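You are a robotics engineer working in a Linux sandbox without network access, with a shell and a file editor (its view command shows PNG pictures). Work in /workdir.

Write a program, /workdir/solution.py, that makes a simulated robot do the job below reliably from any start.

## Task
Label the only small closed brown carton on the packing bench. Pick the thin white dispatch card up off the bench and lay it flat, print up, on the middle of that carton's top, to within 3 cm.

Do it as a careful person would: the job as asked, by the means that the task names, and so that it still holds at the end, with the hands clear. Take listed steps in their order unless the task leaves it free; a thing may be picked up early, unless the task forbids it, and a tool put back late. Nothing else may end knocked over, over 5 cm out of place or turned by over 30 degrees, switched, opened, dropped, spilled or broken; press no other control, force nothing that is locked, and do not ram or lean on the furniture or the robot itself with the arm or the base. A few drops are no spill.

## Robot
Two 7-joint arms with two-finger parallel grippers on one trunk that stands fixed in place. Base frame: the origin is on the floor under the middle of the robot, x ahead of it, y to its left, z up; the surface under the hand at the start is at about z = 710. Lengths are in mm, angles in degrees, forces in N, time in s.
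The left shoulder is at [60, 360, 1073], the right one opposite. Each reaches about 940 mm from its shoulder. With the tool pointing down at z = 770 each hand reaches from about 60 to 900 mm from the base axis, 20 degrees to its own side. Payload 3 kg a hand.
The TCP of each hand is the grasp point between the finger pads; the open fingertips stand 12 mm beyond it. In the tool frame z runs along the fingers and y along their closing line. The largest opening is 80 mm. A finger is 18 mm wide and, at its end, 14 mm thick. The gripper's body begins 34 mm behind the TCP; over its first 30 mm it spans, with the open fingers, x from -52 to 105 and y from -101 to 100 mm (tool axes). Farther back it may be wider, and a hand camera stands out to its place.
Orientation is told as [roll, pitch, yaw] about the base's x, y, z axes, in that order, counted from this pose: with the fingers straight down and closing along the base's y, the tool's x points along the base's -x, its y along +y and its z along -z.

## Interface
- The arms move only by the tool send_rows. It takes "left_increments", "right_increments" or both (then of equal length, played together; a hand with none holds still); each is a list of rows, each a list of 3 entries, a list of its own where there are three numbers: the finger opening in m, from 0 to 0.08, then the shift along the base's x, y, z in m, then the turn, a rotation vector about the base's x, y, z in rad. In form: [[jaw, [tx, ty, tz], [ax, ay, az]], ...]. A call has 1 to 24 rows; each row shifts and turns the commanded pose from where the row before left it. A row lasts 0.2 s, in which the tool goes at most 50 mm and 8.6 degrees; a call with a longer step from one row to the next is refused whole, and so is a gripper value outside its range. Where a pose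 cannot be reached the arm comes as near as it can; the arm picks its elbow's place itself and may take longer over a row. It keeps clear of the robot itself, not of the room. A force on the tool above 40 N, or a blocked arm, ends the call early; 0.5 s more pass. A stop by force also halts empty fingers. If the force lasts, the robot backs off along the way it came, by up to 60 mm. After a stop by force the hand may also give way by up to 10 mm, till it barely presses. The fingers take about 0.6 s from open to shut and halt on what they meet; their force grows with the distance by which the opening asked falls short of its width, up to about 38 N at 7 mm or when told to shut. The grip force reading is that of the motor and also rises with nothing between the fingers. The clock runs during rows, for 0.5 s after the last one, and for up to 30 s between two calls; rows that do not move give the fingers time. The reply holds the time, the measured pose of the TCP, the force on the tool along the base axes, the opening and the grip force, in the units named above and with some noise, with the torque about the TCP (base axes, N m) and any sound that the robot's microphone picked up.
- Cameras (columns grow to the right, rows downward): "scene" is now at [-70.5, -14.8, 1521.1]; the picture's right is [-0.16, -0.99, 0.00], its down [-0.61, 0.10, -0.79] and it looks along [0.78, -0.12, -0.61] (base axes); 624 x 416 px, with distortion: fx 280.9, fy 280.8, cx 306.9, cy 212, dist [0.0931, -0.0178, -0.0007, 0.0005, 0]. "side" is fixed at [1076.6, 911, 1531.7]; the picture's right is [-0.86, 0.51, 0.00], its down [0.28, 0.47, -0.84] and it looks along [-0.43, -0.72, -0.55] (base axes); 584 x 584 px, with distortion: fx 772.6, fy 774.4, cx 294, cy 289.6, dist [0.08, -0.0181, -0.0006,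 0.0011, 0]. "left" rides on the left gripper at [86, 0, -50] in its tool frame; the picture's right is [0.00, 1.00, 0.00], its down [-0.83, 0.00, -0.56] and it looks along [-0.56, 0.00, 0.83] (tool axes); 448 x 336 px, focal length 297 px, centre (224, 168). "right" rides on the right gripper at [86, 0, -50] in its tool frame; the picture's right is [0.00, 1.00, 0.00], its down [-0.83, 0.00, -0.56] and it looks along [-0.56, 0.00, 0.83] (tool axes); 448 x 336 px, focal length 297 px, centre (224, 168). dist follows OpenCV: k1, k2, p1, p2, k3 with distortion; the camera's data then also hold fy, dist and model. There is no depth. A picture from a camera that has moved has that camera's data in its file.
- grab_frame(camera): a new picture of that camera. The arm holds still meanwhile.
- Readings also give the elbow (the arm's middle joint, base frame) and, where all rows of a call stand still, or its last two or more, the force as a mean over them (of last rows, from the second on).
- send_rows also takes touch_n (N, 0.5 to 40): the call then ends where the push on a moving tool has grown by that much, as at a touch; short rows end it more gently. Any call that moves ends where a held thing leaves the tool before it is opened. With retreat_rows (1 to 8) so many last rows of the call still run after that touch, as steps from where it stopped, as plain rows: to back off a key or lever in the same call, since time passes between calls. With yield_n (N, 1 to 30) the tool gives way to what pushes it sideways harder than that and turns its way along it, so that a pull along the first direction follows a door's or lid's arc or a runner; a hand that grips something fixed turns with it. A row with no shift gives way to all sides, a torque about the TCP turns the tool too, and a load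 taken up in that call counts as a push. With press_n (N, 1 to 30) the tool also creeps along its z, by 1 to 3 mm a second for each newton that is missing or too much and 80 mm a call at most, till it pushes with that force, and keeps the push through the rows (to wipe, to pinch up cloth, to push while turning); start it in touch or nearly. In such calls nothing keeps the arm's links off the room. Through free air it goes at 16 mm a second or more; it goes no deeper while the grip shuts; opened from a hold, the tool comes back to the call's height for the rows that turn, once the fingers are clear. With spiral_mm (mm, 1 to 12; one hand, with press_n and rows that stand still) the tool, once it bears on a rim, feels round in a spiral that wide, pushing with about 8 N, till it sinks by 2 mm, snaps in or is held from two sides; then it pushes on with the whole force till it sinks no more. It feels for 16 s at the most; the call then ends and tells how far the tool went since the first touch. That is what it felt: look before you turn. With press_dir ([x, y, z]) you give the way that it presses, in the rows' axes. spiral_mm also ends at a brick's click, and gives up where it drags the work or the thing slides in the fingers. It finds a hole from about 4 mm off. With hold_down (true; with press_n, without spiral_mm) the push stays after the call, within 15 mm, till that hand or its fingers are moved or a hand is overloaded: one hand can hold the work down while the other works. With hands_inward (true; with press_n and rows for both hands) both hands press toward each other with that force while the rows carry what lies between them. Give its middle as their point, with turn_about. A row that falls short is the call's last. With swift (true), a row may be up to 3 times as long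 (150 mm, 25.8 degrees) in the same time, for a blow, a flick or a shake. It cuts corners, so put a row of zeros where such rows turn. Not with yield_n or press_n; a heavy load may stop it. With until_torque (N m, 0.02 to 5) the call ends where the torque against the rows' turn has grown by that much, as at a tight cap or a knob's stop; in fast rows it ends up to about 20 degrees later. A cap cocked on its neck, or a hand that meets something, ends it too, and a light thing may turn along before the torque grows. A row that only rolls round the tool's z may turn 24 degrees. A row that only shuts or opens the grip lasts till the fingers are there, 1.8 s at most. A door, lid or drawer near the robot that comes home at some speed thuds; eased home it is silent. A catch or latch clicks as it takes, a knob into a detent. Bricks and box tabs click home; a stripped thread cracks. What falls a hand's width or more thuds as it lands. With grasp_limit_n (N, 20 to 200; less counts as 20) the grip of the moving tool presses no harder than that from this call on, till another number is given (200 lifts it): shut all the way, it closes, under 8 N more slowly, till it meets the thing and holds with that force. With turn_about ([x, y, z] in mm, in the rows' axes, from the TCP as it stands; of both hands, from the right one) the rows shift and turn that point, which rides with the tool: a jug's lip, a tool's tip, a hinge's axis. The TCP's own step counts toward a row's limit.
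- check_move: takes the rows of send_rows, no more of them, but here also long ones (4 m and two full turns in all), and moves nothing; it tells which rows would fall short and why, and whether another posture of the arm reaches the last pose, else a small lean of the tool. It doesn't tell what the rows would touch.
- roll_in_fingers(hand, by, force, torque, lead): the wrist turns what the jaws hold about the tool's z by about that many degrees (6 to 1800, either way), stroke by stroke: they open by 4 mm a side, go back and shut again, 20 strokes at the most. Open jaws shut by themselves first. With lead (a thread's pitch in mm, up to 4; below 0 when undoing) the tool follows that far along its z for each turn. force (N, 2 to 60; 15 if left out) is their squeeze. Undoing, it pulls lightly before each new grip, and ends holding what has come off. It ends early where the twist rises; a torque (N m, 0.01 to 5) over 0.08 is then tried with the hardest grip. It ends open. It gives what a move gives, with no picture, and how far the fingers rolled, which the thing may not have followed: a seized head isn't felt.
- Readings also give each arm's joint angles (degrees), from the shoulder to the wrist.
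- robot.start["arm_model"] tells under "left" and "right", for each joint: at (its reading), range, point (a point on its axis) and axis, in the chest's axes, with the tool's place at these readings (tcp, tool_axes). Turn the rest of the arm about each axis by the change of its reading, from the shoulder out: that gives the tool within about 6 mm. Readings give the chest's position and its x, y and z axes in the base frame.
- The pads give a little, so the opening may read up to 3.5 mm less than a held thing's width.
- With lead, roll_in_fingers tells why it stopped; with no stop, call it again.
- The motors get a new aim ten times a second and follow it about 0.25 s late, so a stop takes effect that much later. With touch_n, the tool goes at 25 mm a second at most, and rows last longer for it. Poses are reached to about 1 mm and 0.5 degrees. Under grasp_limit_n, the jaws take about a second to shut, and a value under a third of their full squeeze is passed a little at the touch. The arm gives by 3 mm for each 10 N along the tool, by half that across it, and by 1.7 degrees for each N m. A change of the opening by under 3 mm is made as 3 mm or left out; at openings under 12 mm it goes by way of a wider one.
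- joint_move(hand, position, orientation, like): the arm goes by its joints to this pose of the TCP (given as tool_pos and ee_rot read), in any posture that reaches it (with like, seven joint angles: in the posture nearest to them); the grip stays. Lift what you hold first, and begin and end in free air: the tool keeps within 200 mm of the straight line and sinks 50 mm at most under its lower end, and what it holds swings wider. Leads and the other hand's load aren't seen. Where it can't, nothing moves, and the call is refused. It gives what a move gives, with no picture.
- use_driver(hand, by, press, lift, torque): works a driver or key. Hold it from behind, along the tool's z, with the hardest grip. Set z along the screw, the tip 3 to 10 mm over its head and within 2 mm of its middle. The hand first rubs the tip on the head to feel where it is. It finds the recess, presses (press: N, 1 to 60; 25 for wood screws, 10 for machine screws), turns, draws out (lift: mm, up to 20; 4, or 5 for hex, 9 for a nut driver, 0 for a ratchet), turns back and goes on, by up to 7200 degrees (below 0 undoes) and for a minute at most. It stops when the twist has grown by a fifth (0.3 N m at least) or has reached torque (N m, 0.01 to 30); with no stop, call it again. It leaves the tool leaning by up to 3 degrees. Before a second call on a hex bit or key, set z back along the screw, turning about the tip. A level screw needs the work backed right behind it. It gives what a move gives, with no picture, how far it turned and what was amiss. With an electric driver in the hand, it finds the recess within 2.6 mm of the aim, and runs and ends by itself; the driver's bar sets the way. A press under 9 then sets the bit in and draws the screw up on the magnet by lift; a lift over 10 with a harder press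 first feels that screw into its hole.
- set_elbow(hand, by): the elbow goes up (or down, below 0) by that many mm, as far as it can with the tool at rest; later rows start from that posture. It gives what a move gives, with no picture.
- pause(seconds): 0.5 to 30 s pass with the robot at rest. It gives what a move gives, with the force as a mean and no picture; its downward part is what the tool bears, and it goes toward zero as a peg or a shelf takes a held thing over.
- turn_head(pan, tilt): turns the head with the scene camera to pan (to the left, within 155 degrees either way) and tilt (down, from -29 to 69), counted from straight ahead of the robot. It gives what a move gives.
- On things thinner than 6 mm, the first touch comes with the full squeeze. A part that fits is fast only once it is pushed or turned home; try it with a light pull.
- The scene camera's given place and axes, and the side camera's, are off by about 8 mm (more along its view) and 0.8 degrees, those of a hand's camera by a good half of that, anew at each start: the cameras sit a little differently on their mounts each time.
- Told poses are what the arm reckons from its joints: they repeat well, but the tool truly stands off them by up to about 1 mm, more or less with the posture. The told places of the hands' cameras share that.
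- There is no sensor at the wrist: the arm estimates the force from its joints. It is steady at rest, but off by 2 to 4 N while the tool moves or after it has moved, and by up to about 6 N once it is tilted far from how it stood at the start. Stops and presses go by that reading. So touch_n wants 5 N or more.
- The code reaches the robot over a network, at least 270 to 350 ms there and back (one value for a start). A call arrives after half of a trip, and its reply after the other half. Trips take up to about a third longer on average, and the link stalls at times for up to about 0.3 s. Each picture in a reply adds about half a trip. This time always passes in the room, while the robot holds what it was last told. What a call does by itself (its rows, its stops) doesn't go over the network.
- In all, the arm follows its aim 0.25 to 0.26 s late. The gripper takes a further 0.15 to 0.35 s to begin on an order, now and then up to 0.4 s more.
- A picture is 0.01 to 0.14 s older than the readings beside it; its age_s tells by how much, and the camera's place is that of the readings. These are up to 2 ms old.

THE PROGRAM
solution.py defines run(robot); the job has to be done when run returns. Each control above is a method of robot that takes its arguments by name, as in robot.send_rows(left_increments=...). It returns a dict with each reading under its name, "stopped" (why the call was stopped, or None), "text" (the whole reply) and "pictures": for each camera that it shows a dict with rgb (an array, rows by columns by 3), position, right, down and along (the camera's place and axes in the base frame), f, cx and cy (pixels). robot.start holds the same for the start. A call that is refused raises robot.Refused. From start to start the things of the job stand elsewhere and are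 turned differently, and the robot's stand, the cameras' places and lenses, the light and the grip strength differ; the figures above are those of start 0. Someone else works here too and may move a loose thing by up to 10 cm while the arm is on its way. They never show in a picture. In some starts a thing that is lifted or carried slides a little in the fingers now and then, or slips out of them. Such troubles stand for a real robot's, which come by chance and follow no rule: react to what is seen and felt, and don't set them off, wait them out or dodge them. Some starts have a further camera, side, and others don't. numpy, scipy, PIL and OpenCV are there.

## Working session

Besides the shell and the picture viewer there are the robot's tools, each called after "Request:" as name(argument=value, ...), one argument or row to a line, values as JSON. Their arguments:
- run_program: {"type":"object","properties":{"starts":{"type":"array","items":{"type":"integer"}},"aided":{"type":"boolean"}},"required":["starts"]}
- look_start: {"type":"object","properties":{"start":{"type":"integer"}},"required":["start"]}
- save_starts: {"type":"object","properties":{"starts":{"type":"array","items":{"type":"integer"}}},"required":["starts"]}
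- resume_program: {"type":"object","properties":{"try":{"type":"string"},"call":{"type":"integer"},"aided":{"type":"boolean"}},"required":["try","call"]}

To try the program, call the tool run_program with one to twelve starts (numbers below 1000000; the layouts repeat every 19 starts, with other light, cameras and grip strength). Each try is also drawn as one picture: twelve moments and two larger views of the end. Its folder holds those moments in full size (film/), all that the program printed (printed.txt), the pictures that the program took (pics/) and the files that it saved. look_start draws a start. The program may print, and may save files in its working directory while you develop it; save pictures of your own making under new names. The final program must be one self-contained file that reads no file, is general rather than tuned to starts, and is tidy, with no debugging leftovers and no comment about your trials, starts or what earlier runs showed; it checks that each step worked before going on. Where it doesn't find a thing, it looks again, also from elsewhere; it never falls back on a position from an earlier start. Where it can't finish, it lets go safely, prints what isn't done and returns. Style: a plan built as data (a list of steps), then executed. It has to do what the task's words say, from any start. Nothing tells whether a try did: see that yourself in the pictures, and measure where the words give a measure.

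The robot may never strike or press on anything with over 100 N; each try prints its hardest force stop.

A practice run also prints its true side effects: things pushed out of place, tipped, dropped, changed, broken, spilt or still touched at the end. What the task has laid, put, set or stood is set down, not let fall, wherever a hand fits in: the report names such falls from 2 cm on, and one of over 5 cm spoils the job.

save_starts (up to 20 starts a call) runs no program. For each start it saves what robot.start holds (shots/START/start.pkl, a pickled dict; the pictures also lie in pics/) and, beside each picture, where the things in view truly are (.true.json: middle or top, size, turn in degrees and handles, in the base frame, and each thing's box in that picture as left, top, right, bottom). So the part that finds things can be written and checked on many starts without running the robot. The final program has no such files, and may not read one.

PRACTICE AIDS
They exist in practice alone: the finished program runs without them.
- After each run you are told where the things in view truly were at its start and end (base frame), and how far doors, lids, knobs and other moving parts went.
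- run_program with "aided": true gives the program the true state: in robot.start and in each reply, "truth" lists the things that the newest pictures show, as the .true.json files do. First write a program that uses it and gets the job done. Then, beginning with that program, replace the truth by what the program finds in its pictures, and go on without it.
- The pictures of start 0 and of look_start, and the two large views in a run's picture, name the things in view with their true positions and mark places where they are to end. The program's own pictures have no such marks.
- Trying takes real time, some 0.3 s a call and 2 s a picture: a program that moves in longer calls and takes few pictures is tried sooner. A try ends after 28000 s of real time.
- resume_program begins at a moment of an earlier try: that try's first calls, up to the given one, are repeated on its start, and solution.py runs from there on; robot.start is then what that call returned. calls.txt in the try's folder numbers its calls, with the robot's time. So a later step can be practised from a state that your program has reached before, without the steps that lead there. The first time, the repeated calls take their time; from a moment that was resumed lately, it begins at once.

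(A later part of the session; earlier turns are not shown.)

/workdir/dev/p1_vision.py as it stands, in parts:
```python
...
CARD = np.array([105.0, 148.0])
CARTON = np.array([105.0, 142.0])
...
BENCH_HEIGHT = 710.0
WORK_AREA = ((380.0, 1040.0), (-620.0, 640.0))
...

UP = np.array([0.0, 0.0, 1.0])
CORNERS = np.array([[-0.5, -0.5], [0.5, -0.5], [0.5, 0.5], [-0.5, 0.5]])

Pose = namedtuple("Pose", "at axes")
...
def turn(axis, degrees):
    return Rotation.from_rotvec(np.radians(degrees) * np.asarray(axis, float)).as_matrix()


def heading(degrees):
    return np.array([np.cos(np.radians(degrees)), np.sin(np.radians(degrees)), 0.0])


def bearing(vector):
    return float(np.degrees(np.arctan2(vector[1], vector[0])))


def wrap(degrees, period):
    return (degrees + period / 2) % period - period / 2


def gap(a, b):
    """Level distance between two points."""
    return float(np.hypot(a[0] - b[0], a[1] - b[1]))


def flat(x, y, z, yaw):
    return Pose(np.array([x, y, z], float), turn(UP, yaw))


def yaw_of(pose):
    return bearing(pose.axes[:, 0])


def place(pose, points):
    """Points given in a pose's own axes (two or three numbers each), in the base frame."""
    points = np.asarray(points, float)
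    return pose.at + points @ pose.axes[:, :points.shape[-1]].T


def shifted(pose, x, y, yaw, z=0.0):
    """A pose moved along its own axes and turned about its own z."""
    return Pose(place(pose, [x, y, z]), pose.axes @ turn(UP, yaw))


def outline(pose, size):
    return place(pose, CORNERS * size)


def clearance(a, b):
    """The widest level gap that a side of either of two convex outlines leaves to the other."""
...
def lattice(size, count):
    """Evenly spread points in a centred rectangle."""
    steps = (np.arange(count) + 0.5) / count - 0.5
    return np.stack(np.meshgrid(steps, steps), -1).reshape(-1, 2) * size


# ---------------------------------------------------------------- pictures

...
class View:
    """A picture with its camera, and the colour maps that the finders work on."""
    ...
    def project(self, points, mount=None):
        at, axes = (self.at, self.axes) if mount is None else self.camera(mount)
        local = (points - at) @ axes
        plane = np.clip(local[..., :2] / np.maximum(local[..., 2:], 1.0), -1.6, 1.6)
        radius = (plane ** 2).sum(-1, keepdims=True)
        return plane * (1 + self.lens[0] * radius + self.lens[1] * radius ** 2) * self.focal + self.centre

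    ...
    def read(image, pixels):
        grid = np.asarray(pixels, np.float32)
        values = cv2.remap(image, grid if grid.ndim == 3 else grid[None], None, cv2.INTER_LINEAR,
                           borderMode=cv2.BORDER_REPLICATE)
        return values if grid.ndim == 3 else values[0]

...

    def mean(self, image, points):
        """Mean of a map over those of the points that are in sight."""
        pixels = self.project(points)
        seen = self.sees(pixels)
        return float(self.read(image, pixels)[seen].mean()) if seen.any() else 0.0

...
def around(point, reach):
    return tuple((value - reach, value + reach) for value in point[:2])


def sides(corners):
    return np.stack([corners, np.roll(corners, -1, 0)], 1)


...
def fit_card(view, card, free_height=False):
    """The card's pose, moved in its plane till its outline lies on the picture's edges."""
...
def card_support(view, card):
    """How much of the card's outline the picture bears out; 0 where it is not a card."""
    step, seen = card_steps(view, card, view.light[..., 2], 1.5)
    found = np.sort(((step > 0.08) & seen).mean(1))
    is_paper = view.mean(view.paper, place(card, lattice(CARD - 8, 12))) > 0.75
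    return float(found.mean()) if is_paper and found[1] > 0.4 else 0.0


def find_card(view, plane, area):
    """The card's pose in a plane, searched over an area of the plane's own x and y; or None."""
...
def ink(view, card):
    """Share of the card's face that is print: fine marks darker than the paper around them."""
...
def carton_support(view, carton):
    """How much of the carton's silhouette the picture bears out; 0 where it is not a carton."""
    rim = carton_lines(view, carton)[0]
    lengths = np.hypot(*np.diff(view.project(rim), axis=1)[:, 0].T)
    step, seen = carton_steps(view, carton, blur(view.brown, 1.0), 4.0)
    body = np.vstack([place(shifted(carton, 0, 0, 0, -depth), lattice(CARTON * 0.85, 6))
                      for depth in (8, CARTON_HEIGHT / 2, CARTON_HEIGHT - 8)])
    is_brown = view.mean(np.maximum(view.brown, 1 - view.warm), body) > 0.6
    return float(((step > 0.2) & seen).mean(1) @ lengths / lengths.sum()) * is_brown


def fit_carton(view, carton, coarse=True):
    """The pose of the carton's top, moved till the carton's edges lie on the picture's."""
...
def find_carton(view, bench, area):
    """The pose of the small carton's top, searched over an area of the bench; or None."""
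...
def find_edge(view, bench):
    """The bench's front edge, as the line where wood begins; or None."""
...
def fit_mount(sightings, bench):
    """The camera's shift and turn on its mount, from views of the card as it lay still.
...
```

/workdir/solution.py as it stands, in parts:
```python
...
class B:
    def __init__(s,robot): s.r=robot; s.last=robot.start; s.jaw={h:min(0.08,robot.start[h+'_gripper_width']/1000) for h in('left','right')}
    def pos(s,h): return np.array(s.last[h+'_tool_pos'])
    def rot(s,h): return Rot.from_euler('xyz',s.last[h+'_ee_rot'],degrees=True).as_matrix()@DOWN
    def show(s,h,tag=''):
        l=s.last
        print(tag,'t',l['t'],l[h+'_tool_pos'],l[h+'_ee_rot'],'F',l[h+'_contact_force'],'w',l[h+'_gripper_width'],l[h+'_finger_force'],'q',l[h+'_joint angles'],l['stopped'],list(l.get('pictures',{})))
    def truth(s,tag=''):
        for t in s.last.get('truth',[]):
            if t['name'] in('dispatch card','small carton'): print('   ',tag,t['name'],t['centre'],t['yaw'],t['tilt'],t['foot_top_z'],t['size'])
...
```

View /tmp/m.png

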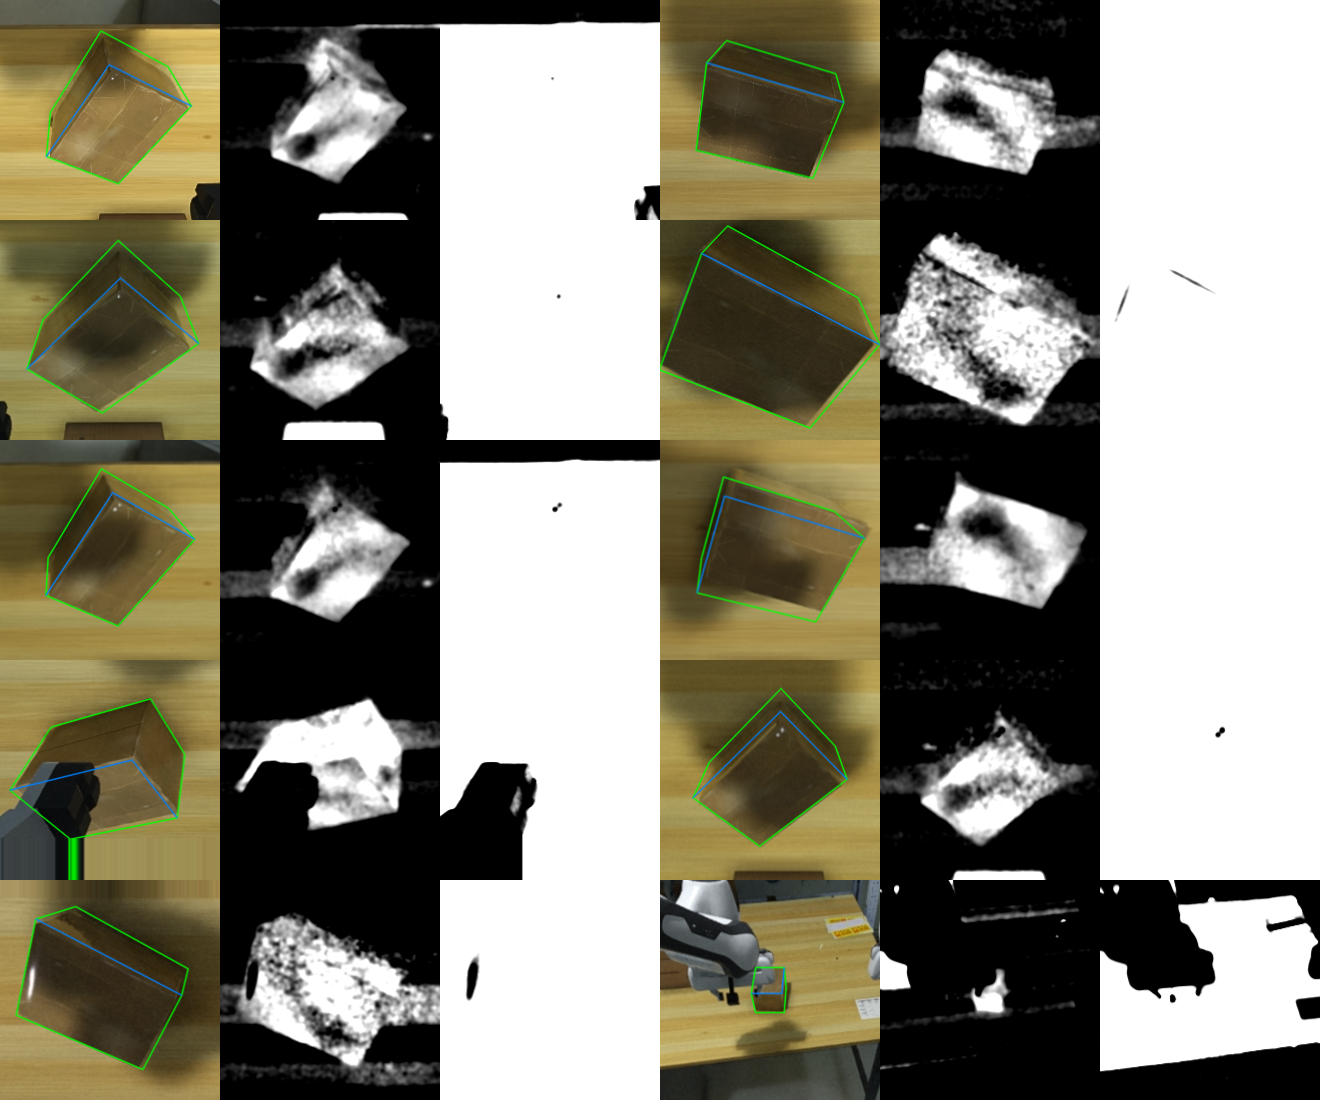

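```bash
cd /workdir/dev; python3 - <<'EOF'
s=open('p1_vision.py').read()
s=s.replace('''UP = np.array([0.0, 0.0, 1.0])
''','''# The robot.
SHOULDERS = {"left": np.array([60.0, 360.0, 1073.0]), "right": np.array([60.0, -360.0, 1073.0])}
ARM_LENGTH, WRIST_OFFSET, TOOL_LENGTH = 719.0, 88.0, 207.0
FINGERTIP, FINGER_WIDTH, FINGER_THICKNESS, PALM = 12.0, 18.0, 15.0, 34.0
BODY = (np.array([[-52, -104], [40, -104], [40, 104], [-52, 104]], float),
        np.array([[40, -30], [108, -30], [108, 30], [40, 30]], float))
CAMERA_AT, CAMERA_SLANT = np.array([86.0, 0.0, -50.0]), 34.3
LEVEL_POSTURE = [70, 50, -10, 118, -110, 70, 80]
DOWN_POSTURE = [0, 0, 0, 135, 0, 45, 0]

# The way of working.
PRESS = 14.0            # N on the card while it is slid
STROKE = 140.0          # longest slide between two looks
GRIP_DEPTH = 18.0       # fingertips past the card's edge
TIP_ROOM = 15.0         # between the fingertips and the bench's edge at the grip
TRAVEL_HEIGHT = 225.0   # over the bench, for the TCP of a hand that travels
LAY_TILT, RAMP_TILT = 15.0, 35.0

UP = np.array([0.0, 0.0, 1.0])
DOWN_AXES = np.diag([-1.0, 1.0, -1.0])
''')
s=s.replace('''def shifted(pose, x, y, yaw, z=0.0):''','''def chain(outer, inner):
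    return Pose(place(outer, inner.at), outer.axes @ inner.axes)


def inverse(pose):
    return Pose(-pose.at @ pose.axes, pose.axes.T)


def moved(pose, shift):
    return Pose(pose.at + shift, pose.axes)


def lifted_to(pose, height):
    return moved(pose, (height - pose.at[2]) * UP)


def shifted(pose, x, y, yaw, z=0.0):''')
s=s.replace('''    def mean(self, image, points):''','''    def hide(self, points):
        """Leave out the part of the picture that a convex body with these corners covers."""
        hull = cv2.convexHull(np.round(self.project(points)).astype(np.int32))
        cv2.fillConvexPoly(self.open, hull, 0)

    def mean(self, image, points):''')
s=s.replace('''    return float(((step > 0.2) & seen).mean(1) @ lengths / lengths.sum()) * is_brown''','''    in_sight = max(seen.mean(1) @ lengths, 0.35 * lengths.sum())
    return float(((step > 0.2) & seen).mean(1) @ lengths / in_sight) * is_brown''')
open('p1_vision.py','w').write(s)
EOF
cat > p2_job.py <<'EOF'


# ---------------------------------------------------------------- the hands

class Setback(Exception):
    """A step did not work out; the text says what was seen or felt."""


def down_axes(yaw, lean=0.0):
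    """Fingers down, or leaning ahead from that."""
    return turn(UP, yaw) @ turn([0, 1, 0], -lean) @ DOWN_AXES


def level_axes(yaw, pitch=0.0):
    """Fingers level, one above the other, or pitched down from that."""
    return turn(UP, yaw) @ turn([0, 1, 0], pitch) @ np.array([[0, 0, 1], [1, 0, 0], [0, 1, 0]])


def in_reach(side, pose, spare=12.0):
    flange = (place(pose, [0, 0, -TOOL_LENGTH]) - SHOULDERS[side]) @ pose.axes
    return np.hypot(flange[2], np.hypot(*flange[:2]) - WRIST_OFFSET) < ARM_LENGTH - spare


def outward(side, point):
    """The direction from a shoulder to a point."""
    return bearing(point - SHOULDERS[side])


def viewpoint(target, yaw, distance, elevation):
    """The tool's pose from which its camera looks down at a target."""
    axes = down_axes(yaw, 90 - elevation - CAMERA_SLANT + 3)
    sight = np.cos(np.radians(elevation)) * heading(yaw) - np.sin(np.radians(elevation)) * UP
    return Pose(target - distance * sight - axes @ CAMERA_AT, axes)


class Hand:
    """One arm, moved through poses in the base frame."""

    def __init__(self, robot, side):
        self.robot, self.side = robot, side
        self.reply = robot.start
        self.jaw = min(80.0, self.reading("gripper_width"))

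    def reading(self, name):
        return self.reply[f"{self.side}_{name}"]

    @property
    def pose(self):
        turned = Rotation.from_euler("xyz", self.reading("ee_rot"), degrees=True).as_matrix()
        return Pose(np.array(self.reading("tool_pos"), float), turned @ DOWN_AXES)

    @property
    def is_level(self):
        return abs(self.pose.axes[2, 1]) > 0.5

    def rows(self, path, speed=np.inf, spin=np.inf):
        rows, last = [], self.pose
        for pose in path:
            shift = pose.at - last.at
            twist = Rotation.from_matrix(pose.axes @ last.axes.T).as_rotvec()
            count = int(max(np.linalg.norm(shift) / speed, np.degrees(np.linalg.norm(twist)) / spin)) + 1
            rows += [[self.jaw / 1000, (shift / count / 1000).tolist(), (twist / count).tolist()]] * count
            last = pose
        return rows

    def send(self, rows, **options):
        for first in range(0, len(rows), 24):
            self.reply = self.robot.send_rows(**{f"{self.side}_increments": rows[first:first + 24]}, **options)
            if self.reply["stopped"]:
                raise Setback(f"the {self.side} hand was stopped: {self.reply['stopped']}")

    def can_follow(self, path):
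        reply = self.robot.check_move(**{f"{self.side}_increments": self.rows(path)})
        return "fall short" not in reply["text"]

    def follow(self, path, speed=45.0, spin=8.0, **options):
        """Go through poses at so many mm and degrees a row, and make sure of the last."""
        self.send(self.rows(path, speed, spin), **options)
        miss = np.linalg.norm(self.pose.at - path[-1].at)
        if miss > 12:
            raise Setback(f"the {self.side} hand ended {miss:.0f} mm short of its aim")

    def stay(self, count, **options):
        self.send([[self.jaw / 1000, [0, 0, 0], [0, 0, 0]]] * count, **options)

    def grip(self, opening):
        self.jaw = opening
        self.stay(3)

    def route(self, pose, height):
        """A path to a pose with fingers down that crosses the bench at a height or above it."""
        now = self.pose
        path = [lifted_to(now, max(now.at[2], height)), lifted_to(pose, max(pose.at[2], height)), pose]
        if Rotation.from_matrix(pose.axes @ now.axes.T).magnitude() > np.radians(120):
            middle = (path[0].at + path[1].at) / 2
            path.insert(1, Pose(middle, down_axes(outward(self.side, middle))))
        return path

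    def change_posture(self, pose, like):
        angles = Rotation.from_matrix(pose.axes @ DOWN_AXES.T).as_euler("xyz", degrees=True)
        self.reply = self.robot.joint_move(hand=self.side, position=pose.at.tolist(),
                                           orientation=angles.tolist(), like=like)
        if self.reply["stopped"] or np.linalg.norm(self.pose.at - pose.at) > 15:
            raise Setback(f"the {self.side} arm did not reach its new posture")


# ---------------------------------------------------------------- planning the moves

Stroke = namedtuple("Stroke", "side start shift")


def press_pose(point, yaw, lean):
    """The tool's pose with its fingertips just touching a point from above."""
    axes = down_axes(yaw, lean)
    low_rim = FINGERTIP * axes[:, 2] + np.sign(lean) * FINGER_WIDTH / 2 * axes[:, 0]
    return Pose(point - low_rim, axes)


def plan_stroke(card, shift, obstacle=None):
    """A hand and its pose for pressing on the card and sliding it by a shift; or None."""
    options = []
    for side in SHOULDERS:
        ahead = outward(side, card.at)
        for lean in (0.0, 20.0, 35.0):
            for yaw in ahead + np.arange(-90.0, 91.0, 15.0):
                for spot in place(card, lattice(CARD - 30, 3)):
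                    # The fingers creep ahead over the card, so they start behind its middle.
                    lead = (spot - card.at) @ shift / np.linalg.norm(shift)
                    cost = (200 * (side == "left") + 3 * lean + 0.2 * abs(yaw - ahead)
                            + 0.3 * gap(spot, card.at) + 2 * abs(lead + 25))
                    options.append((cost, side, spot, yaw, lean))
    for _, side, spot, yaw, lean in sorted(options, key=lambda option: option[0]):
        start = press_pose(spot, yaw, lean)
        if not all(in_reach(side, moved(start, way)) for way in (0, shift, 110 * UP)):
            continue
        if obstacle is None or all(
                clearance(place(moved(start, share * shift), np.c_[part, [-depth] * 4]), obstacle) > 14
                for part in BODY for depth in (PALM, 90) for share in np.linspace(0, 1, 5)):
            return Stroke(side, start, shift)
    return None


def grip_pose(card, yaw):
    """The level tool's pose on a line through the card's middle, with the card's edge in its jaws."""
    ahead = heading(yaw)
    to_rim = np.min(CARD / 2 / np.maximum(abs(ahead @ card.axes[:, :2]), 1e-6))
    return Pose(card.at - (to_rim - GRIP_DEPTH + FINGERTIP) * ahead, level_axes(yaw))


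def tip_room(tool, edge):
    """How far the fingertips stay in front of the bench's edge."""
    tips = place(tool, [[side * FINGER_WIDTH / 2, 0, FINGERTIP] for side in (-1, 1)])
    return float(((edge.at - tips) @ edge.inward).min())


def lay_path(held, carton, yaw):
    """The tool's poses for laying a held card on the carton, and for getting out from under it.

    The card goes down far edge first. The lower finger then tilts into a ramp and backs away.
    """
    face_up = 1 if held.axes[1, 2] > 0 else -1
    level = Pose(np.zeros(3), level_axes(yaw) @ np.diag([face_up, face_up, 1]))
    card = chain(level, held)
    ahead = heading(yaw_of(card) + 90 * round(wrap(yaw - yaw_of(card), 360) / 90))
    hinge = np.cross(UP, ahead)
    tips = place(level, [0, 0, FINGERTIP]) - card.at
    far = (outline(card, CARD) - card.at) @ ahead
    height = max((far.max() - tips @ ahead) * np.sin(np.radians(LAY_TILT)) + 2.5, 23.0)

    def tool(tilt, back, above, opening):
        axes = turn(hinge, tilt) @ level.axes
        pad = lifted_to(moved(carton, tips + (4 - back) * ahead), carton.at[2] + above).at
        return Pose(pad - axes @ [0, -face_up * opening / 2, FINGERTIP], axes)

    low = FINGER_THICKNESS * np.cos(np.radians(RAMP_TILT)) + 6
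    depth = far.max() + tips @ ahead
    path = [tool(LAY_TILT, 0, height, 0), tool(LAY_TILT, 0, height, 12),
            tool(RAMP_TILT, depth / 3, low, 36), tool(RAMP_TILT, depth + 35, low, 36)]
    # The palm must stay off the carton's side.
    palm = place(path[0], [[x, -face_up * (height + 5), -PALM - back] for x, back in
                           ((-52, 0), (52, 0), (52, 100), (-52, 100))])
    setback = max(0.0, 6 - clearance(palm, outline(carton, CARTON)))
    return [moved(pose, -setback * heading(yaw)) for pose in path], setback


def lay_options(held, carton):
    """Costs and headings for laying the card, the best first; square to the carton is best."""
    ahead = outward("left", carton.at)
    options = []
    for yaw in ahead + np.arange(12.0, 76.0, 1.5):
        path, setback = lay_path(held, carton, yaw)
        if all(in_reach("left", pose) for pose in path):
            skew = wrap(yaw_of(chain(path[0], held)) - yaw_of(carton), 180)
            crosswise = abs(skew) > 45
            options.append((abs(wrap(skew, 90)) + 8 * crosswise + setback + 0.1 * abs(yaw - ahead - 25), yaw))
    return sorted(options)


def grip_yaws(card, edge, carton):
    """Headings for taking the card at the bench's edge, the best first."""
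    options = []
    for slant in np.arange(-20.0, 26.0, 5.0):
        yaw = bearing(edge.inward) + slant
        tool = grip_pose(card, yaw)
        lays = lay_options(chain(inverse(tool), card), carton)
        options.append(((lays[0][0] if lays else 99) + 0.3 * abs(slant), yaw))
    return [yaw for _, yaw in sorted(options)]


def can_grip(tool):
    """Whether the left arm, with its elbow turned in, reaches a level pose."""
    return in_reach("left", tool, 30) and bearing(tool.axes[:, 2]) > outward("left", tool.at) + 18


def plan_slide(card, edge, carton, yaw):
    """The next stroke on the card's way to a place where it overhangs the edge; or None."""
    tool = grip_pose(card, yaw)
    out = (tip_room(tool, edge) - TIP_ROOM) * edge.inward
    along = np.cross(UP, edge.inward)
    obstacle = outline(carton, CARTON)
    room = min(10.0, clearance(outline(card, CARD), obstacle) - 2)
    for sideways in sorted(np.arange(-700.0, 701.0, 20.0), key=abs):
        whole = out + sideways * along
        if not can_grip(moved(tool, whole)) or clearance(outline(moved(card, whole), CARD), obstacle) < 60:
            continue
        for corner in (whole / 2, sideways * along, out):
            legs = [whole] if np.allclose(corner, whole / 2) else [corner, whole - corner]
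            legs = [leg for leg in legs if np.linalg.norm(leg) > 3]
            strokes, at = [], card
            for leg in legs:
                count = int(np.linalg.norm(leg) / STROKE) + 1
                for _ in range(count):
                    free = all(clearance(outline(moved(at, share * leg / count), CARD), obstacle) > room
                               for share in np.linspace(0, 1, 6))
                    strokes.append(free and all(strokes) and plan_stroke(at, leg / count, obstacle))
                    at = moved(at, leg / count)
            if strokes and all(strokes):
                return strokes[0]
    return None


# ---------------------------------------------------------------- the job

class Job:
    """What is known of the bench, and the steps that work on it."""

    def __init__(self, robot):
        self.robot = robot
        self.hands = {side: Hand(robot, side) for side in SHOULDERS}
        self.left, self.right = self.hands["left"], self.hands["right"]
        self.mount = None       # correction of the right camera
        self.bench = BENCH_HEIGHT
        self.edge = None
        self.carton = None      # pose of its top
        self.card = None
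        self.card_on = None     # "bench", "hand" or "carton"
        self.held = None        # the card's pose in the left tool's axes
        self.print_up = True

    # -- looking

    def snap(self, camera):
        picture = self.robot.grab_frame(camera=camera)["pictures"][camera]
        mount = self.mount if camera == "right" and self.mount is not None else np.zeros(6)
        return View(picture, camera in self.hands, mount)

    def look_at(self, target, swing=40.0, distance=380.0, elevation=52.0):
        """A view of a target by the right camera, from as near to the wished place as it gets.

        The swing is how far the line of sight is turned to the left from the arm's direction.
        """
        ahead = outward("right", target)
        lowest = self.bench + (410 if self.left.is_level else TRAVEL_HEIGHT)
        options = [(abs(yaw) + 0.1 * more + 1.2 * abs(lower), viewpoint(
            target, ahead + swing + yaw, distance + more, elevation - lower))
            for yaw in range(-80, 81, 10) for more in range(0, 401, 40) for lower in (-8, 0, 6, 12, 18)]
        poses = [pose for _, pose in sorted(options, key=lambda option: option[0])
                 if pose.at[2] > lowest and pose.at[0] > 300 and in_reach("right", pose, 25)]
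        self.right.jaw = 80.0
        for pose in poses[:60:4]:
            path = self.right.route(pose, lowest)
            if self.right.can_follow(path):
                self.right.follow(path)
                return self.snap("right")
        raise Setback("the right hand found no place to look from")

    def look_past_left_hand(self, target, yaw, extra=0.0):
        """A view of a target from the side of the level left hand, whose heading is given."""
        return self.look_at(target, yaw + 80 - extra - outward("right", target), 420.0, 50.0)

    def overviews(self):
        """Views of the whole bench, from one place after another."""
        for pan, tilt in ((0, 42), (15, 50)):
            self.robot.turn_head(pan=pan, tilt=tilt)
            yield self.snap("scene")
        for x, y, swing in ((700, -250, 0), (720, 50, 20), (720, 320, 0), (800, 100, 60)):
            yield self.look_at(np.array([x, y, self.bench]), swing, 560.0)
        yield self.snap("left")

    def track(self, finder, known, swing=40.0):
        """Find a thing in a close view: where it was last seen, else wherever overviews show it."""
        def guesses():
            if known is not None:
                yield known
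            for view in self.overviews():
                yield finder(view, WORK_AREA)

        for guess in guesses():
            if guess is None:
                continue
            for other_side in (0, -50):
                view = self.look_at(guess.at, swing + other_side)
                found = finder(view, around(guess.at, 130))
                if found is not None and gap(found.at, guess.at) > 50:
                    view = self.look_at(found.at, swing + other_side)
                    found = finder(view, around(found.at, 40))
                if found is not None:
                    return found, view
        return None, None

    def card_on_bench(self, view, area):
        return find_card(view, flat(0, 0, self.bench, 0), area)

    def card_on_carton(self, view):
        return find_card(view, flat(0, 0, self.carton.at[2], 0), around(self.carton.at, 75))

    def card_in_hand(self, view):
        """Whether the card is seen in the left hand; notes how it sits there."""
        plane = chain(self.left.pose, self.held)
        card = find_card(view, plane, around((0, 0), 45))
        if card is not None:
            half_turns = round(yaw_of(chain(inverse(plane), card)) / 180)
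            self.card = shifted(card, 0, 0, 180 * half_turns)
            self.held = chain(inverse(self.left.pose), self.card)
        return card is not None

    def see_card_on_bench(self, swing=40.0):
        self.card, view = self.track(self.card_on_bench, self.card, swing)
        if self.card is None:
            raise Setback("the card was not found")
        self.card_on = "bench"
        return view

    def see_carton(self):
        self.carton, view = self.track(lambda view, area: find_carton(view, self.bench, area), self.carton)
        if self.carton is None:
            raise Setback("the small carton was not found")
        return view

    def hide_left_hand(self, view):
        """Leave the left hand and the card out of a view."""
        view.hide(outline(self.card, CARD + 8))
        view.hide(place(self.left.pose, [[x, y, z] for x in (-45, 45) for y in (-104, 104) for z in (-PALM, -200)]))

    # -- moving

    def park(self, hand):
        """Put a hand aside, fingers down."""
        sideways = np.sign(SHOULDERS[hand.side][1])
        rest = Pose(np.array([420.0, 520 * sideways, self.bench + 320]), down_axes(0))
        if hand.is_level:
            hand.follow([lifted_to(hand.pose, max(hand.pose.at[2], self.bench + TRAVEL_HEIGHT + 40))])
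            self.park(self.right)
            hand.change_posture(rest, DOWN_POSTURE)
        elif np.linalg.norm(hand.pose.at - rest.at) > 10:
            hand.follow(hand.route(rest, self.bench + TRAVEL_HEIGHT))

    def slide(self, stroke):
        """Press the fingertips on the card and draw it along. Gives the height that they felt."""
        hand = self.hands[stroke.side]
        if hand is self.left:
            self.park(self.right)
        hand.jaw = 24.0
        path = hand.route(moved(stroke.start, 110 * UP), self.bench + TRAVEL_HEIGHT)
        if not in_reach(hand.side, path[-2]):
            del path[-2]
        hand.follow(path)
        hand.follow([moved(stroke.start, 15 * UP)], speed=25)
        hand.follow([moved(stroke.start, 2 * UP)], speed=4)
        press = dict(press_n=PRESS, press_dir=[0, 0, -1])
        try:
            for _ in range(3):
                hand.stay(5, **press)
                if hand.reading("contact_force")[2] > PRESS / 2:
                    break
            else:
                raise Setback("the fingertips felt no card under them")
            felt = self.card.at[2] + hand.pose.at[2] - stroke.start.at[2]
            hand.send(hand.rows([moved(hand.pose, stroke.shift)], speed=4), **press)
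        finally:
            hand.send(hand.rows([moved(hand.pose, 20 * UP)], speed=7))
            hand.follow([moved(hand.pose, 100 * UP)])
        if hand is self.left:
            self.park(hand)
        return felt

    # -- the steps

    def clear_view(self):
        for hand in self.hands.values():
            hand.jaw = 80.0
        self.park(self.left)
        self.park(self.right)

    def gauge_camera(self):
        """Correct the right camera's place and aim by views of the card from several sides."""
        self.see_card_on_bench()
        sightings = []
        for wish in ((85, 340, 56), (15, 520, 44), (-50, 300, 58)):
            view = self.look_at(self.card.at, *wish)
            card = self.card_on_bench(view, around(self.card.at, 40))
            if card is None:
                raise Setback("the card is not where it was just seen")
            sightings.append((view, fit_card(view, card, free_height=True)))
        mount, error = fit_mount(sightings, self.bench)
        if error > 1.0 or np.linalg.norm(mount[:3]) > 20 or np.linalg.norm(mount[3:]) > 2.5:
            raise Setback("the views of the card do not agree")
        self.mount = mount

    def measure_edge(self):
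        """Find the bench's front edge, at last from above it, where its front face is hidden."""
        for view in self.overviews():
            rough = find_edge(view, self.bench)
            if rough is None:
                continue
            for y in (-150, -50):
                target = np.array([rough.at[0] + 45, y, self.bench])
                view = self.look_at(target, 90 - outward("right", target), 400.0)
                edge = find_edge(view, self.bench)
                if edge is not None and (view.at - edge.at) @ edge.inward > -15:
                    self.edge = edge
                    return
                rough = edge or rough
        raise Setback("the bench's front edge was not found")

    def take_stock(self):
        """Find the carton, and the card: in the hand, on the carton or on the bench."""
        if self.card_on == "hand":
            self.left.follow([lifted_to(self.left.pose, self.bench + TRAVEL_HEIGHT)], speed=15)
            if self.still_held():
                return
            self.card_on = None
        self.park(self.left)
        if self.card is not None:
            self.card = flat(*self.card.at[:2], self.bench, 0)
        view = self.see_carton()
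        card = self.card_on_carton(view)
        if card is not None:
            self.card, self.card_on = card, "carton"
        else:
            self.see_card_on_bench()

    def still_held(self):
        yaw = bearing(self.left.pose.axes[:, 2])
        return any(self.card_in_hand(self.look_past_left_hand(chain(self.left.pose, self.held).at, yaw, extra))
                   for extra in (0, 25))

    def ready_yaws(self):
        """The headings with which the left hand can take the card where it lies."""
        def ready(tool):
            return can_grip(tool) and tip_room(tool, self.edge) > TIP_ROOM - 6
        if clearance(outline(self.card, CARD), outline(self.carton, CARTON)) < 40:
            return []
        return [yaw for yaw in grip_yaws(self.card, self.edge, self.carton) if ready(grip_pose(self.card, yaw))]

    def slide_to_edge(self):
        for _ in range(12):
            yaws = grip_yaws(self.card, self.edge, self.carton)
            if yaws[0] in self.ready_yaws():
                return
            strokes = (plan_slide(self.card, self.edge, self.carton, yaw) for yaw in yaws)
            stroke = next(filter(None, strokes), None)
            if stroke is None:
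                break
            self.bench_felt = self.slide(stroke)
            self.card = moved(self.card, stroke.shift)
            self.see_card_on_bench()
        if not self.ready_yaws():
            raise Setback("the card could not be brought to the bench's edge")

    def take_card(self):
        """Come in level under and over the overhanging edge, shut the jaws and lift."""
        self.left.jaw = 50.0
        yaw = self.ready_yaws()[0]
        self.look_past_left_hand(self.card.at, yaw)
        self.left.grip(50.0)
        above = Pose(moved(grip_pose(self.card, yaw), 260 * UP).at - 30 * heading(yaw), level_axes(yaw, 22))
        self.left.change_posture(above, LEVEL_POSTURE)
        for yaw in self.ready_yaws():
            tool = moved(grip_pose(self.card, yaw), 1.0 * UP)
            # Pitched down, the wrist passes over the robot's stand.
            before = Pose(tool.at - 42 * heading(yaw) + 5 * UP, level_axes(yaw, 22))
            if self.left.can_follow([moved(before, 200 * UP), before, tool]):
                break
        else:
            raise Setback("the left hand cannot reach the card's edge")
        self.left.follow([moved(before, 200 * UP), moved(before, 50 * UP)], speed=35)
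        self.left.follow([before], speed=12)
        card = self.card_on_bench(self.snap("right"), around(self.card.at, 40))
        if card is None or gap(card.at, self.card.at) > 6:
            raise Setback("the card has moved from the bench's edge")
        self.left.follow([tool], speed=5, spin=3, touch_n=12)
        self.left.follow([tool])
        self.left.grip(0.0)
        self.card_on, self.held = "hand", chain(inverse(self.left.pose), moved(self.card, 0.5 * UP))
        inward = self.edge.inward
        self.left.follow([moved(tool, 35 * UP), moved(tool, 45 * UP + 30 * inward),
                          moved(tool, 115 * UP + 30 * inward)], speed=12)
        self.left.follow([moved(tool, TRAVEL_HEIGHT * UP + 30 * inward)], speed=20)
        if not self.still_held():
            raise Setback("the card did not come up with the hand")

    def carry_card(self):
        """Bring the card over the carton, and follow the carton if it has moved."""
        for _ in range(4):
            for _, yaw in lay_options(self.held, self.carton)[:30:2]:
                path = lay_path(self.held, self.carton, yaw)[0]
                above = lifted_to(path[0], self.bench + TRAVEL_HEIGHT)
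                if self.left.can_follow([above] + path):
                    break
            else:
                raise Setback("the left hand cannot reach the carton's top")
            self.look_past_left_hand(self.carton.at + 30 * UP, yaw)
            self.left.follow([above], speed=20, spin=4)
            view = self.snap("right")
            if not self.card_in_hand(view):
                raise Setback("the card is not seen in the hand")
            self.hide_left_hand(view)
            carton = find_carton(view, self.bench, around(self.carton.at, 130))
            if carton is None:
                self.see_carton()
                continue
            stayed = gap(carton.at, self.carton.at) < 12 and abs(wrap(yaw_of(carton) - yaw_of(self.carton), 180)) < 8
            if stayed:
                self.lay_yaw = yaw
                return
            self.carton = carton
        raise Setback("the carton's place did not settle")

    def lay_card(self):
        for _ in range(3):
            down, opened, ramp, away = lay_path(self.held, self.carton, self.lay_yaw)[0]
            self.left.follow([lifted_to(down, max(self.left.pose.at[2], down.at[2] + 12)), moved(down, 12 * UP)], speed=12)
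            view = self.snap("right")
            if not self.card_in_hand(view):
                raise Setback("the card is not seen in the hand")
            self.hide_left_hand(view)
            if carton_support(view, self.carton) < 0.3:
                raise Setback("the carton is not seen under the card")
            if gap(lay_path(self.held, self.carton, self.lay_yaw)[0][0].at, down.at) < 5:
                break
        self.left.follow([down], speed=3, touch_n=8)
        self.left.jaw = 12.0
        self.left.follow([opened], speed=2)
        self.card_on = None
        for share in np.linspace(0.25, 1, 4):
            self.left.jaw = 12 + 24 * share
            twist = Rotation.from_matrix(ramp.axes @ opened.axes.T).as_rotvec()
            self.left.follow([Pose(opened.at + share * (ramp.at - opened.at),
                                   Rotation.from_rotvec(share * twist).as_matrix() @ opened.axes)], speed=2.5, spin=2)
        self.left.follow([away], speed=4)
        self.left.follow([moved(away, 130 * UP - 30 * heading(self.lay_yaw))], speed=25)
        self.park(self.left)

    def check_result(self):
        view = self.look_at(self.carton.at)
        self.card = self.card_on_carton(view)
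        if self.card is None:
            raise Setback("the card is not seen lying on the carton")
        self.card_on = "carton"
        view.hide(outline(self.card, CARD + 8))
        self.seen_last = fit_carton(view, self.carton, coarse=False)
        print("offset", gap(self.card.at, self.carton.at), gap(self.card.at, self.seen_last.at), ink(view, self.card), carton_support(view, self.carton))


Step = namedtuple("Step", "aim action needed")

PLAN = [
    Step("clear the view", Job.clear_view, lambda job: job.mount is None),
    Step("gauge the camera", Job.gauge_camera, lambda job: job.mount is None),
    Step("find the bench's front edge", Job.measure_edge, lambda job: job.edge is None),
    Step("find the carton and the card", Job.take_stock, lambda job: True),
    Step("slide the card over the bench's edge", Job.slide_to_edge, lambda job: job.card_on == "bench"),
    Step("take the card by its faces", Job.take_card, lambda job: job.card_on == "bench"),
    Step("carry the card to the carton", Job.carry_card, lambda job: job.card_on == "hand"),
    Step("lay the card down", Job.lay_card, lambda job: job.card_on == "hand"),
    Step("check the result", Job.check_result, lambda job: True),
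]


def run(robot):
    job = Job(robot)
    for _ in range(4):
        try:
            for step in PLAN:
                if step.needed(job):
                    step.action(job)
            return
        except (Setback, robot.Refused) as trouble:
            print(f"Could not {step.aim}: {trouble}")
EOF
cat > p3_dev.py <<'EOF'


# ================= practice logging =================
import pickle, time, traceback
_run = run
class _Spy:
    def __init__(s, r): s._r = r; s.truth = {}; s.t = 0; s.n = 0; s.last = {}; s.calls = 0
    def __getattr__(s, n):
        f = getattr(s._r, n)
        if n in ('start', 'Refused'): return f
        def g(**k):
            out = f(**k); s.calls += 1
            if 't' in out: s.t = out['t']; s.last = out
            if out.get('stopped'): print('   [stop]', s.calls, n, out['stopped'])
            tail = out['text'].split('head pan, tilt')[-1].split('\n')[1:]
            if n != 'check_move' and tail and not out.get('stopped'): print('   [text]', s.calls, tail)
            if n == 'check_move' and 'short' in out['text']: print('   [check]', s.calls, out['text'][:170])
            if n == 'grab_frame' and 'truth' in out:
                new = {t['name']: t for t in out['truth']}
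                for name in ('dispatch card', 'small carton'):
                    a, b = s.truth.get(name), new.get(name)
                    if a and b and name == 'small carton' and (gap(a['centre'], b['centre']) > 1.5): print('   [CARTON MOVED]', s.calls, a['centre'], a['yaw'], b['centre'], b['yaw'])
                s.truth.update(new)
            return out
        return g
def _err(p, t, card):
    if p is None: return 'None (true %s %s tilt %s)' % (t['centre'], t['yaw'], t['tilt']) if t else 'None'
    if not t: return str(p.at.round(0))
    return 'true %s %s tilt %s err %.1f %.1f %.1f yaw %.1f' % (t['centre'], t['yaw'], t['tilt'], *(p.at - t['centre'] - (0 if card else 46) * UP), wrap(yaw_of(p) - t['yaw'] - 90 * card, 180))
def run(robot):
    spy = _Spy(robot); rec = []; G = globals(); state = {}
    snap = Job.snap
    def snap2(job, camera):
        v = snap(job, camera); state['job'] = job
        if spy.truth: rec.append(dict(picture=v.picture, camera=camera, mount=job.mount, truth=dict(spy.truth), step=state.get('step'), left=tuple(job.left.pose), call=spy.calls))
        return v
    Job.snap = snap2
    fc, fk, fm, fe = find_card, find_carton, fit_mount, find_edge
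    def find_card2(v, *a):
        p = fc(v, *a); print('   card', spy.calls, _err(p, spy.truth.get('dispatch card'), 1), '%.2f ink %.3f' % (card_support(v, p), ink(v, p)) if p else ''); return p
    def find_carton2(v, *a):
        p = fk(v, *a); print('   carton', spy.calls, _err(p, spy.truth.get('small carton'), 0), '%.2f' % carton_support(v, p) if p else ''); return p
    def fit_mount2(*a):
        r = fm(*a); print('   mount', r[0].round(2), round(r[1], 2)); return r
    def find_edge2(*a):
        r = fe(*a); print('   edge', r and (r.at.round(1), round(bearing(r.inward), 1))); return r
    G.update(find_card=find_card2, find_carton=find_carton2, fit_mount=fit_mount2, find_edge=find_edge2)
    def logged(step):
        def act(job):
            state['step'] = step.aim; print('==', step.aim, 'call', spy.calls, 't', spy.t, 'cpu %.0f' % time.process_time()); step.action(job)
        return step._replace(action=act)
    PLAN[:] = [logged(s) for s in PLAN]
    try: _run(spy)
    except Exception: traceback.print_exc(file=__import__('sys').stdout)
    if rec: pickle.dump(rec, open('rec.pkl', 'wb'))
EOF
cat > mk.sh <<'EOF'
cd /workdir/dev; if [ "$1" = final ]; then cat p1_vision.py p2_job.py > ../solution.py; else cat p1_vision.py p2_job.py p3_dev.py $2 > ../solution.py; fi; python3 -m py_compile ../solution.py; rm -rf ../__pycache__
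EOF
sh mk.sh dev
```

```text
(no output)
```

Request:
run_program(
  starts=[0,1],
  aided=true,
)

```text
start 0: the program ran to its end; ended at 179 s after 105 calls; force stops 0; side effects: none; picture: runs/010_start0/film.png
truly, at the start (base frame, mm): dispatch card middle [700.0, -362.0, 710.0], turned -90.0 degrees; small carton middle [646.0, 277.0, 755.0], turned -119.0 degrees
truly, at the end (base frame, mm): dispatch card middle [636.0, 259.0, 801.0], turned -26.0 degrees; small carton middle [646.0, 277.0, 755.0], turned -119.0 degrees; packing carton front flap middle [920.0, 365.0, 870.0], turned to 6.0 degrees (shut -90.0, open 60.0); packing carton right flap middle [980.0, 280.0, 866.0], turned to 5.0 degrees (shut -90.0, open 60.0)
truly, parts that move: packing carton front flap turns from -90 (shut) to 60 (open) degrees: 6 at the start, 6 to 6 on the way, 6 at the end; packing carton right flap turns from -90 (shut) to 60 (open) degrees: 5 at the start, 5 to 5 on the way, 5 at the end; packing carton left flap turns from -90 (shut) to 60 (open) degrees: 7 at the start, 7 to 7 on the way, 7 at the end; packing carton back flap turns from -90 (shut) to 60 (open) degrees: 4 at the start, 4 to 4 on the way, 4 at the end
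.2 4.3 0.0 yaw 0.0 1.00 ink 0.000
   card 7 true [700.0, -362.0, 710.0] -90.0 tilt 0 err 2.5 -1.4 0.0 yaw -0.2 1.00 ink 0.099
   card 10 true [700.0, -362.0, 710.0] -90.0 tilt 0 err 3.2 0.8 0.0 yaw -0.1 1.00 ink 0.105
   card 13 true [700.0, -362.0, 710.0] -90.0 tilt 0 err 1.4 -2.1 0.0 yaw -0.1 1.00 ink 0.081
   card 16 true [700.0, -362.0, 710.0] -90.0 tilt 0 err -1.8 -2.0 0.0 yaw -0.2 1.00 ink 0.104
   mount [ 3.72 -0.68 -0.3  -0.03 -0.11 -0.  ] 0.14
== find the bench's front edge call 16 t 22.6 cpu 2
   edge (array([520.6,  -7.4, 710. ]), 1.0)
   edge (array([ 550. , -188.2,  710. ]), 0.2)
== find the carton and the card call 21 t 31.3 cpu 2
   carton 23 true [646.0, 277.0, 755.0] -119.0 tilt 0 err -14.2 -1.9 0.0 yaw 0.4 1.00
   carton 26 true [646.0, 277.0, 755.0] -119.0 tilt 0 err 1.7 0.4 0.0 yaw 3.6 0.83
   card 26 None (true [700.0, -362.0, 710.0] -90.0 tilt 0) 
   card 29 true [700.0, -362.0, 710.0] -90.0 tilt 0 err -0.0 0.7 0.0 yaw -0.1 1.00 ink 0.100
== slide the card over the bench's edge call 29 t 43.6 cpu 3
   card 39 true [680.0, -349.0, 710.0] -90.0 tilt 0 err 0.1 0.5 0.0 yaw 0.3 1.00 ink 0.099
   card 42 true [680.0, -349.0, 710.0] -90.0 tilt 0 err 0.1 0.2 0.0 yaw 0.3 1.00 ink 0.096
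   card 53 true [572.0, -273.0, 710.0] -90.0 tilt 0 err 0.2 0.1 0.0 yaw -0.3 1.00 ink 0.100
   card 63 true [571.0, -255.0, 710.0] -90.0 tilt 0 err 0.3 0.8 0.0 yaw -0.6 1.00 ink 0.100
== take the card by its faces call 63 t 109.0 cpu 5
   card 72 true [571.0, -255.0, 710.0] -90.0 tilt 0 err 0.3 0.7 0.0 yaw -0.8 1.00 ink 0.101
   card 80 true [601.0, -255.0, 936.0] -90.0 tilt 0 err 0.5 1.3 -1.7 yaw -0.5 0.98 ink 0.108
== carry the card to the carton call 80 t 138.1 cpu 5
   card 87 true [649.0, 279.0, 924.0] -25.0 tilt 15 err 0.3 -1.1 -0.2 yaw -0.6 0.74 ink 0.054
   carton 87 true [646.0, 277.0, 755.0] -119.0 tilt 0 err -1.8 0.8 0.0 yaw 0.4 0.81
== lay the card down call 87 t 150.1 cpu 6
   card 89 true [648.0, 280.0, 828.0] -25.0 tilt 15 err -0.1 0.3 0.3 yaw -0.6 0.67 ink 0.038
Could not lay the card down: the right hand ended 544 mm short of its aim
== find the carton and the card call 99 t 171.7 cpu 6
Could not find the carton and the card: the right hand ended 545 mm short of its aim
== find the carton and the card call 101 t 174.0 cpu 6
Could not find the carton and the card: the right hand ended 545 mm short of its aim
== find the carton and the card call 103 t 176.3 cpu 6
Could not find the carton and the card: the right hand ended 545 mm short of its aim

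start 1: the program ran to its end; ended at 185 s after 102 calls; force stops 0; side effects: none; picture: runs/010_start1/film.png
truly, at the start (base frame, mm): dispatch card middle [732.0, -295.0, 710.0], turned -90.0 degrees; small carton middle [685.0, 76.0, 755.0], turned -52.0 degrees
truly, at the end (base frame, mm): dispatch card middle [687.0, 76.0, 801.0], turned -48.0 degrees; small carton middle [685.0, 76.0, 755.0], turned -52.0 degrees
truly, parts that move: sheet end turns from -120 (shut) to 120 (open) degrees: 0 at the start, 0 to 0 on the way, 0 at the end; packing carton right flap turns from -90 (shut) to 60 (open) degrees: 5 at the start, 5 to 5 on the way, 5 at the end; packing carton front flap turns from -90 (shut) to 60 (open) degrees: 6 at the start, 6 to 6 on the way, 6 at the end
ink 0.000
   card 7 true [732.0, -295.0, 710.0] -90.0 tilt 0 err -4.1 -1.4 0.0 yaw 0.2 1.00 ink 0.066
   card 10 true [732.0, -295.0, 710.0] -90.0 tilt 0 err -1.8 -4.7 0.0 yaw 0.3 0.98 ink 0.069
   card 13 true [732.0, -295.0, 710.0] -90.0 tilt 0 err -2.4 -0.1 0.0 yaw -0.0 1.00 ink 0.020
   card 16 true [732.0, -295.0, 710.0] -90.0 tilt 0 err -1.5 5.3 0.0 yaw 0.1 0.83 ink 0.059
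   mount [-3.41  2.99 12.6   0.26  0.31 -0.21] 0.21
== find the bench's front edge call 16 t 23.1 cpu 2
   edge (array([475.7,  10.8, 710. ]), -0.1)
   edge (array([ 500.2, -180. ,  710. ]), 0.6)
== find the carton and the card call 21 t 31.2 cpu 2
   carton 23 true [685.0, 76.0, 755.0] -52.0 tilt 0 err -9.2 -8.6 0.0 yaw -2.1 1.00
   carton 26 true [685.0, 76.0, 755.0] -52.0 tilt 0 err 1.0 -0.1 0.0 yaw 4.2 0.87
   card 26 None (true [732.0, -295.0, 710.0] -90.0 tilt 0) 
   card 29 true [732.0, -295.0, 710.0] -90.0 tilt 0 err -0.5 0.0 0.0 yaw 0.6 1.00 ink 0.065
== slide the card over the bench's edge call 29 t 42.3 cpu 3
   card 40 true [694.0, -291.0, 710.0] -92.0 tilt 0 err -0.4 1.5 0.0 yaw 0.6 1.00 ink 0.050
   card 43 true [694.0, -291.0, 710.0] -92.0 tilt 0 err 0.1 0.6 0.0 yaw 0.7 1.00 ink 0.065
   card 53 true [614.0, -282.0, 710.0] -93.0 tilt 0 err -0.4 0.3 0.0 yaw 0.9 1.00 ink 0.067
   card 63 true [525.0, -282.0, 710.0] -93.0 tilt 0 err 0.1 0.1 0.0 yaw 0.9 1.00 ink 0.065
== take the card by its faces call 63 t 112.1 cpu 5
   card 72 true [525.0, -282.0, 710.0] -93.0 tilt 0 err 0.3 -0.3 0.0 yaw 0.7 1.00 ink 0.068
   card 80 true [556.0, -282.0, 936.0] -92.0 tilt 0 err 0.4 0.1 -0.2 yaw 0.3 0.95 ink 0.074
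== carry the card to the carton call 80 t 142.9 cpu 5
   card 86 true [688.0, 77.0, 922.0] -49.0 tilt 15 err -0.6 -0.2 -0.9 yaw 0.2 0.96 ink 0.055
   carton 86 true [685.0, 76.0, 755.0] -52.0 tilt 0 err 5.9 7.2 0.0 yaw 0.7 0.79
== lay the card down call 86 t 152.7 cpu 6
   card 88 true [689.0, 79.0, 830.0] -48.0 tilt 15 err -0.0 -0.2 -0.4 yaw -0.6 0.91 ink 0.050
== check the result call 99 t 180.3 cpu 6
   card 102 true [687.0, 76.0, 801.0] -48.0 tilt 0 err -0.2 -0.5 0.0 yaw 1.1 1.00 ink 0.058
solution.py:297: RuntimeWarning: Mean of empty slice.
  return float(marks[view.sees(pixels)].mean())
  ret = ret.dtype.type(ret / rcount)
offset 0.8667625304151216 4.6117208043542774 nan 0.7576797625067904
```

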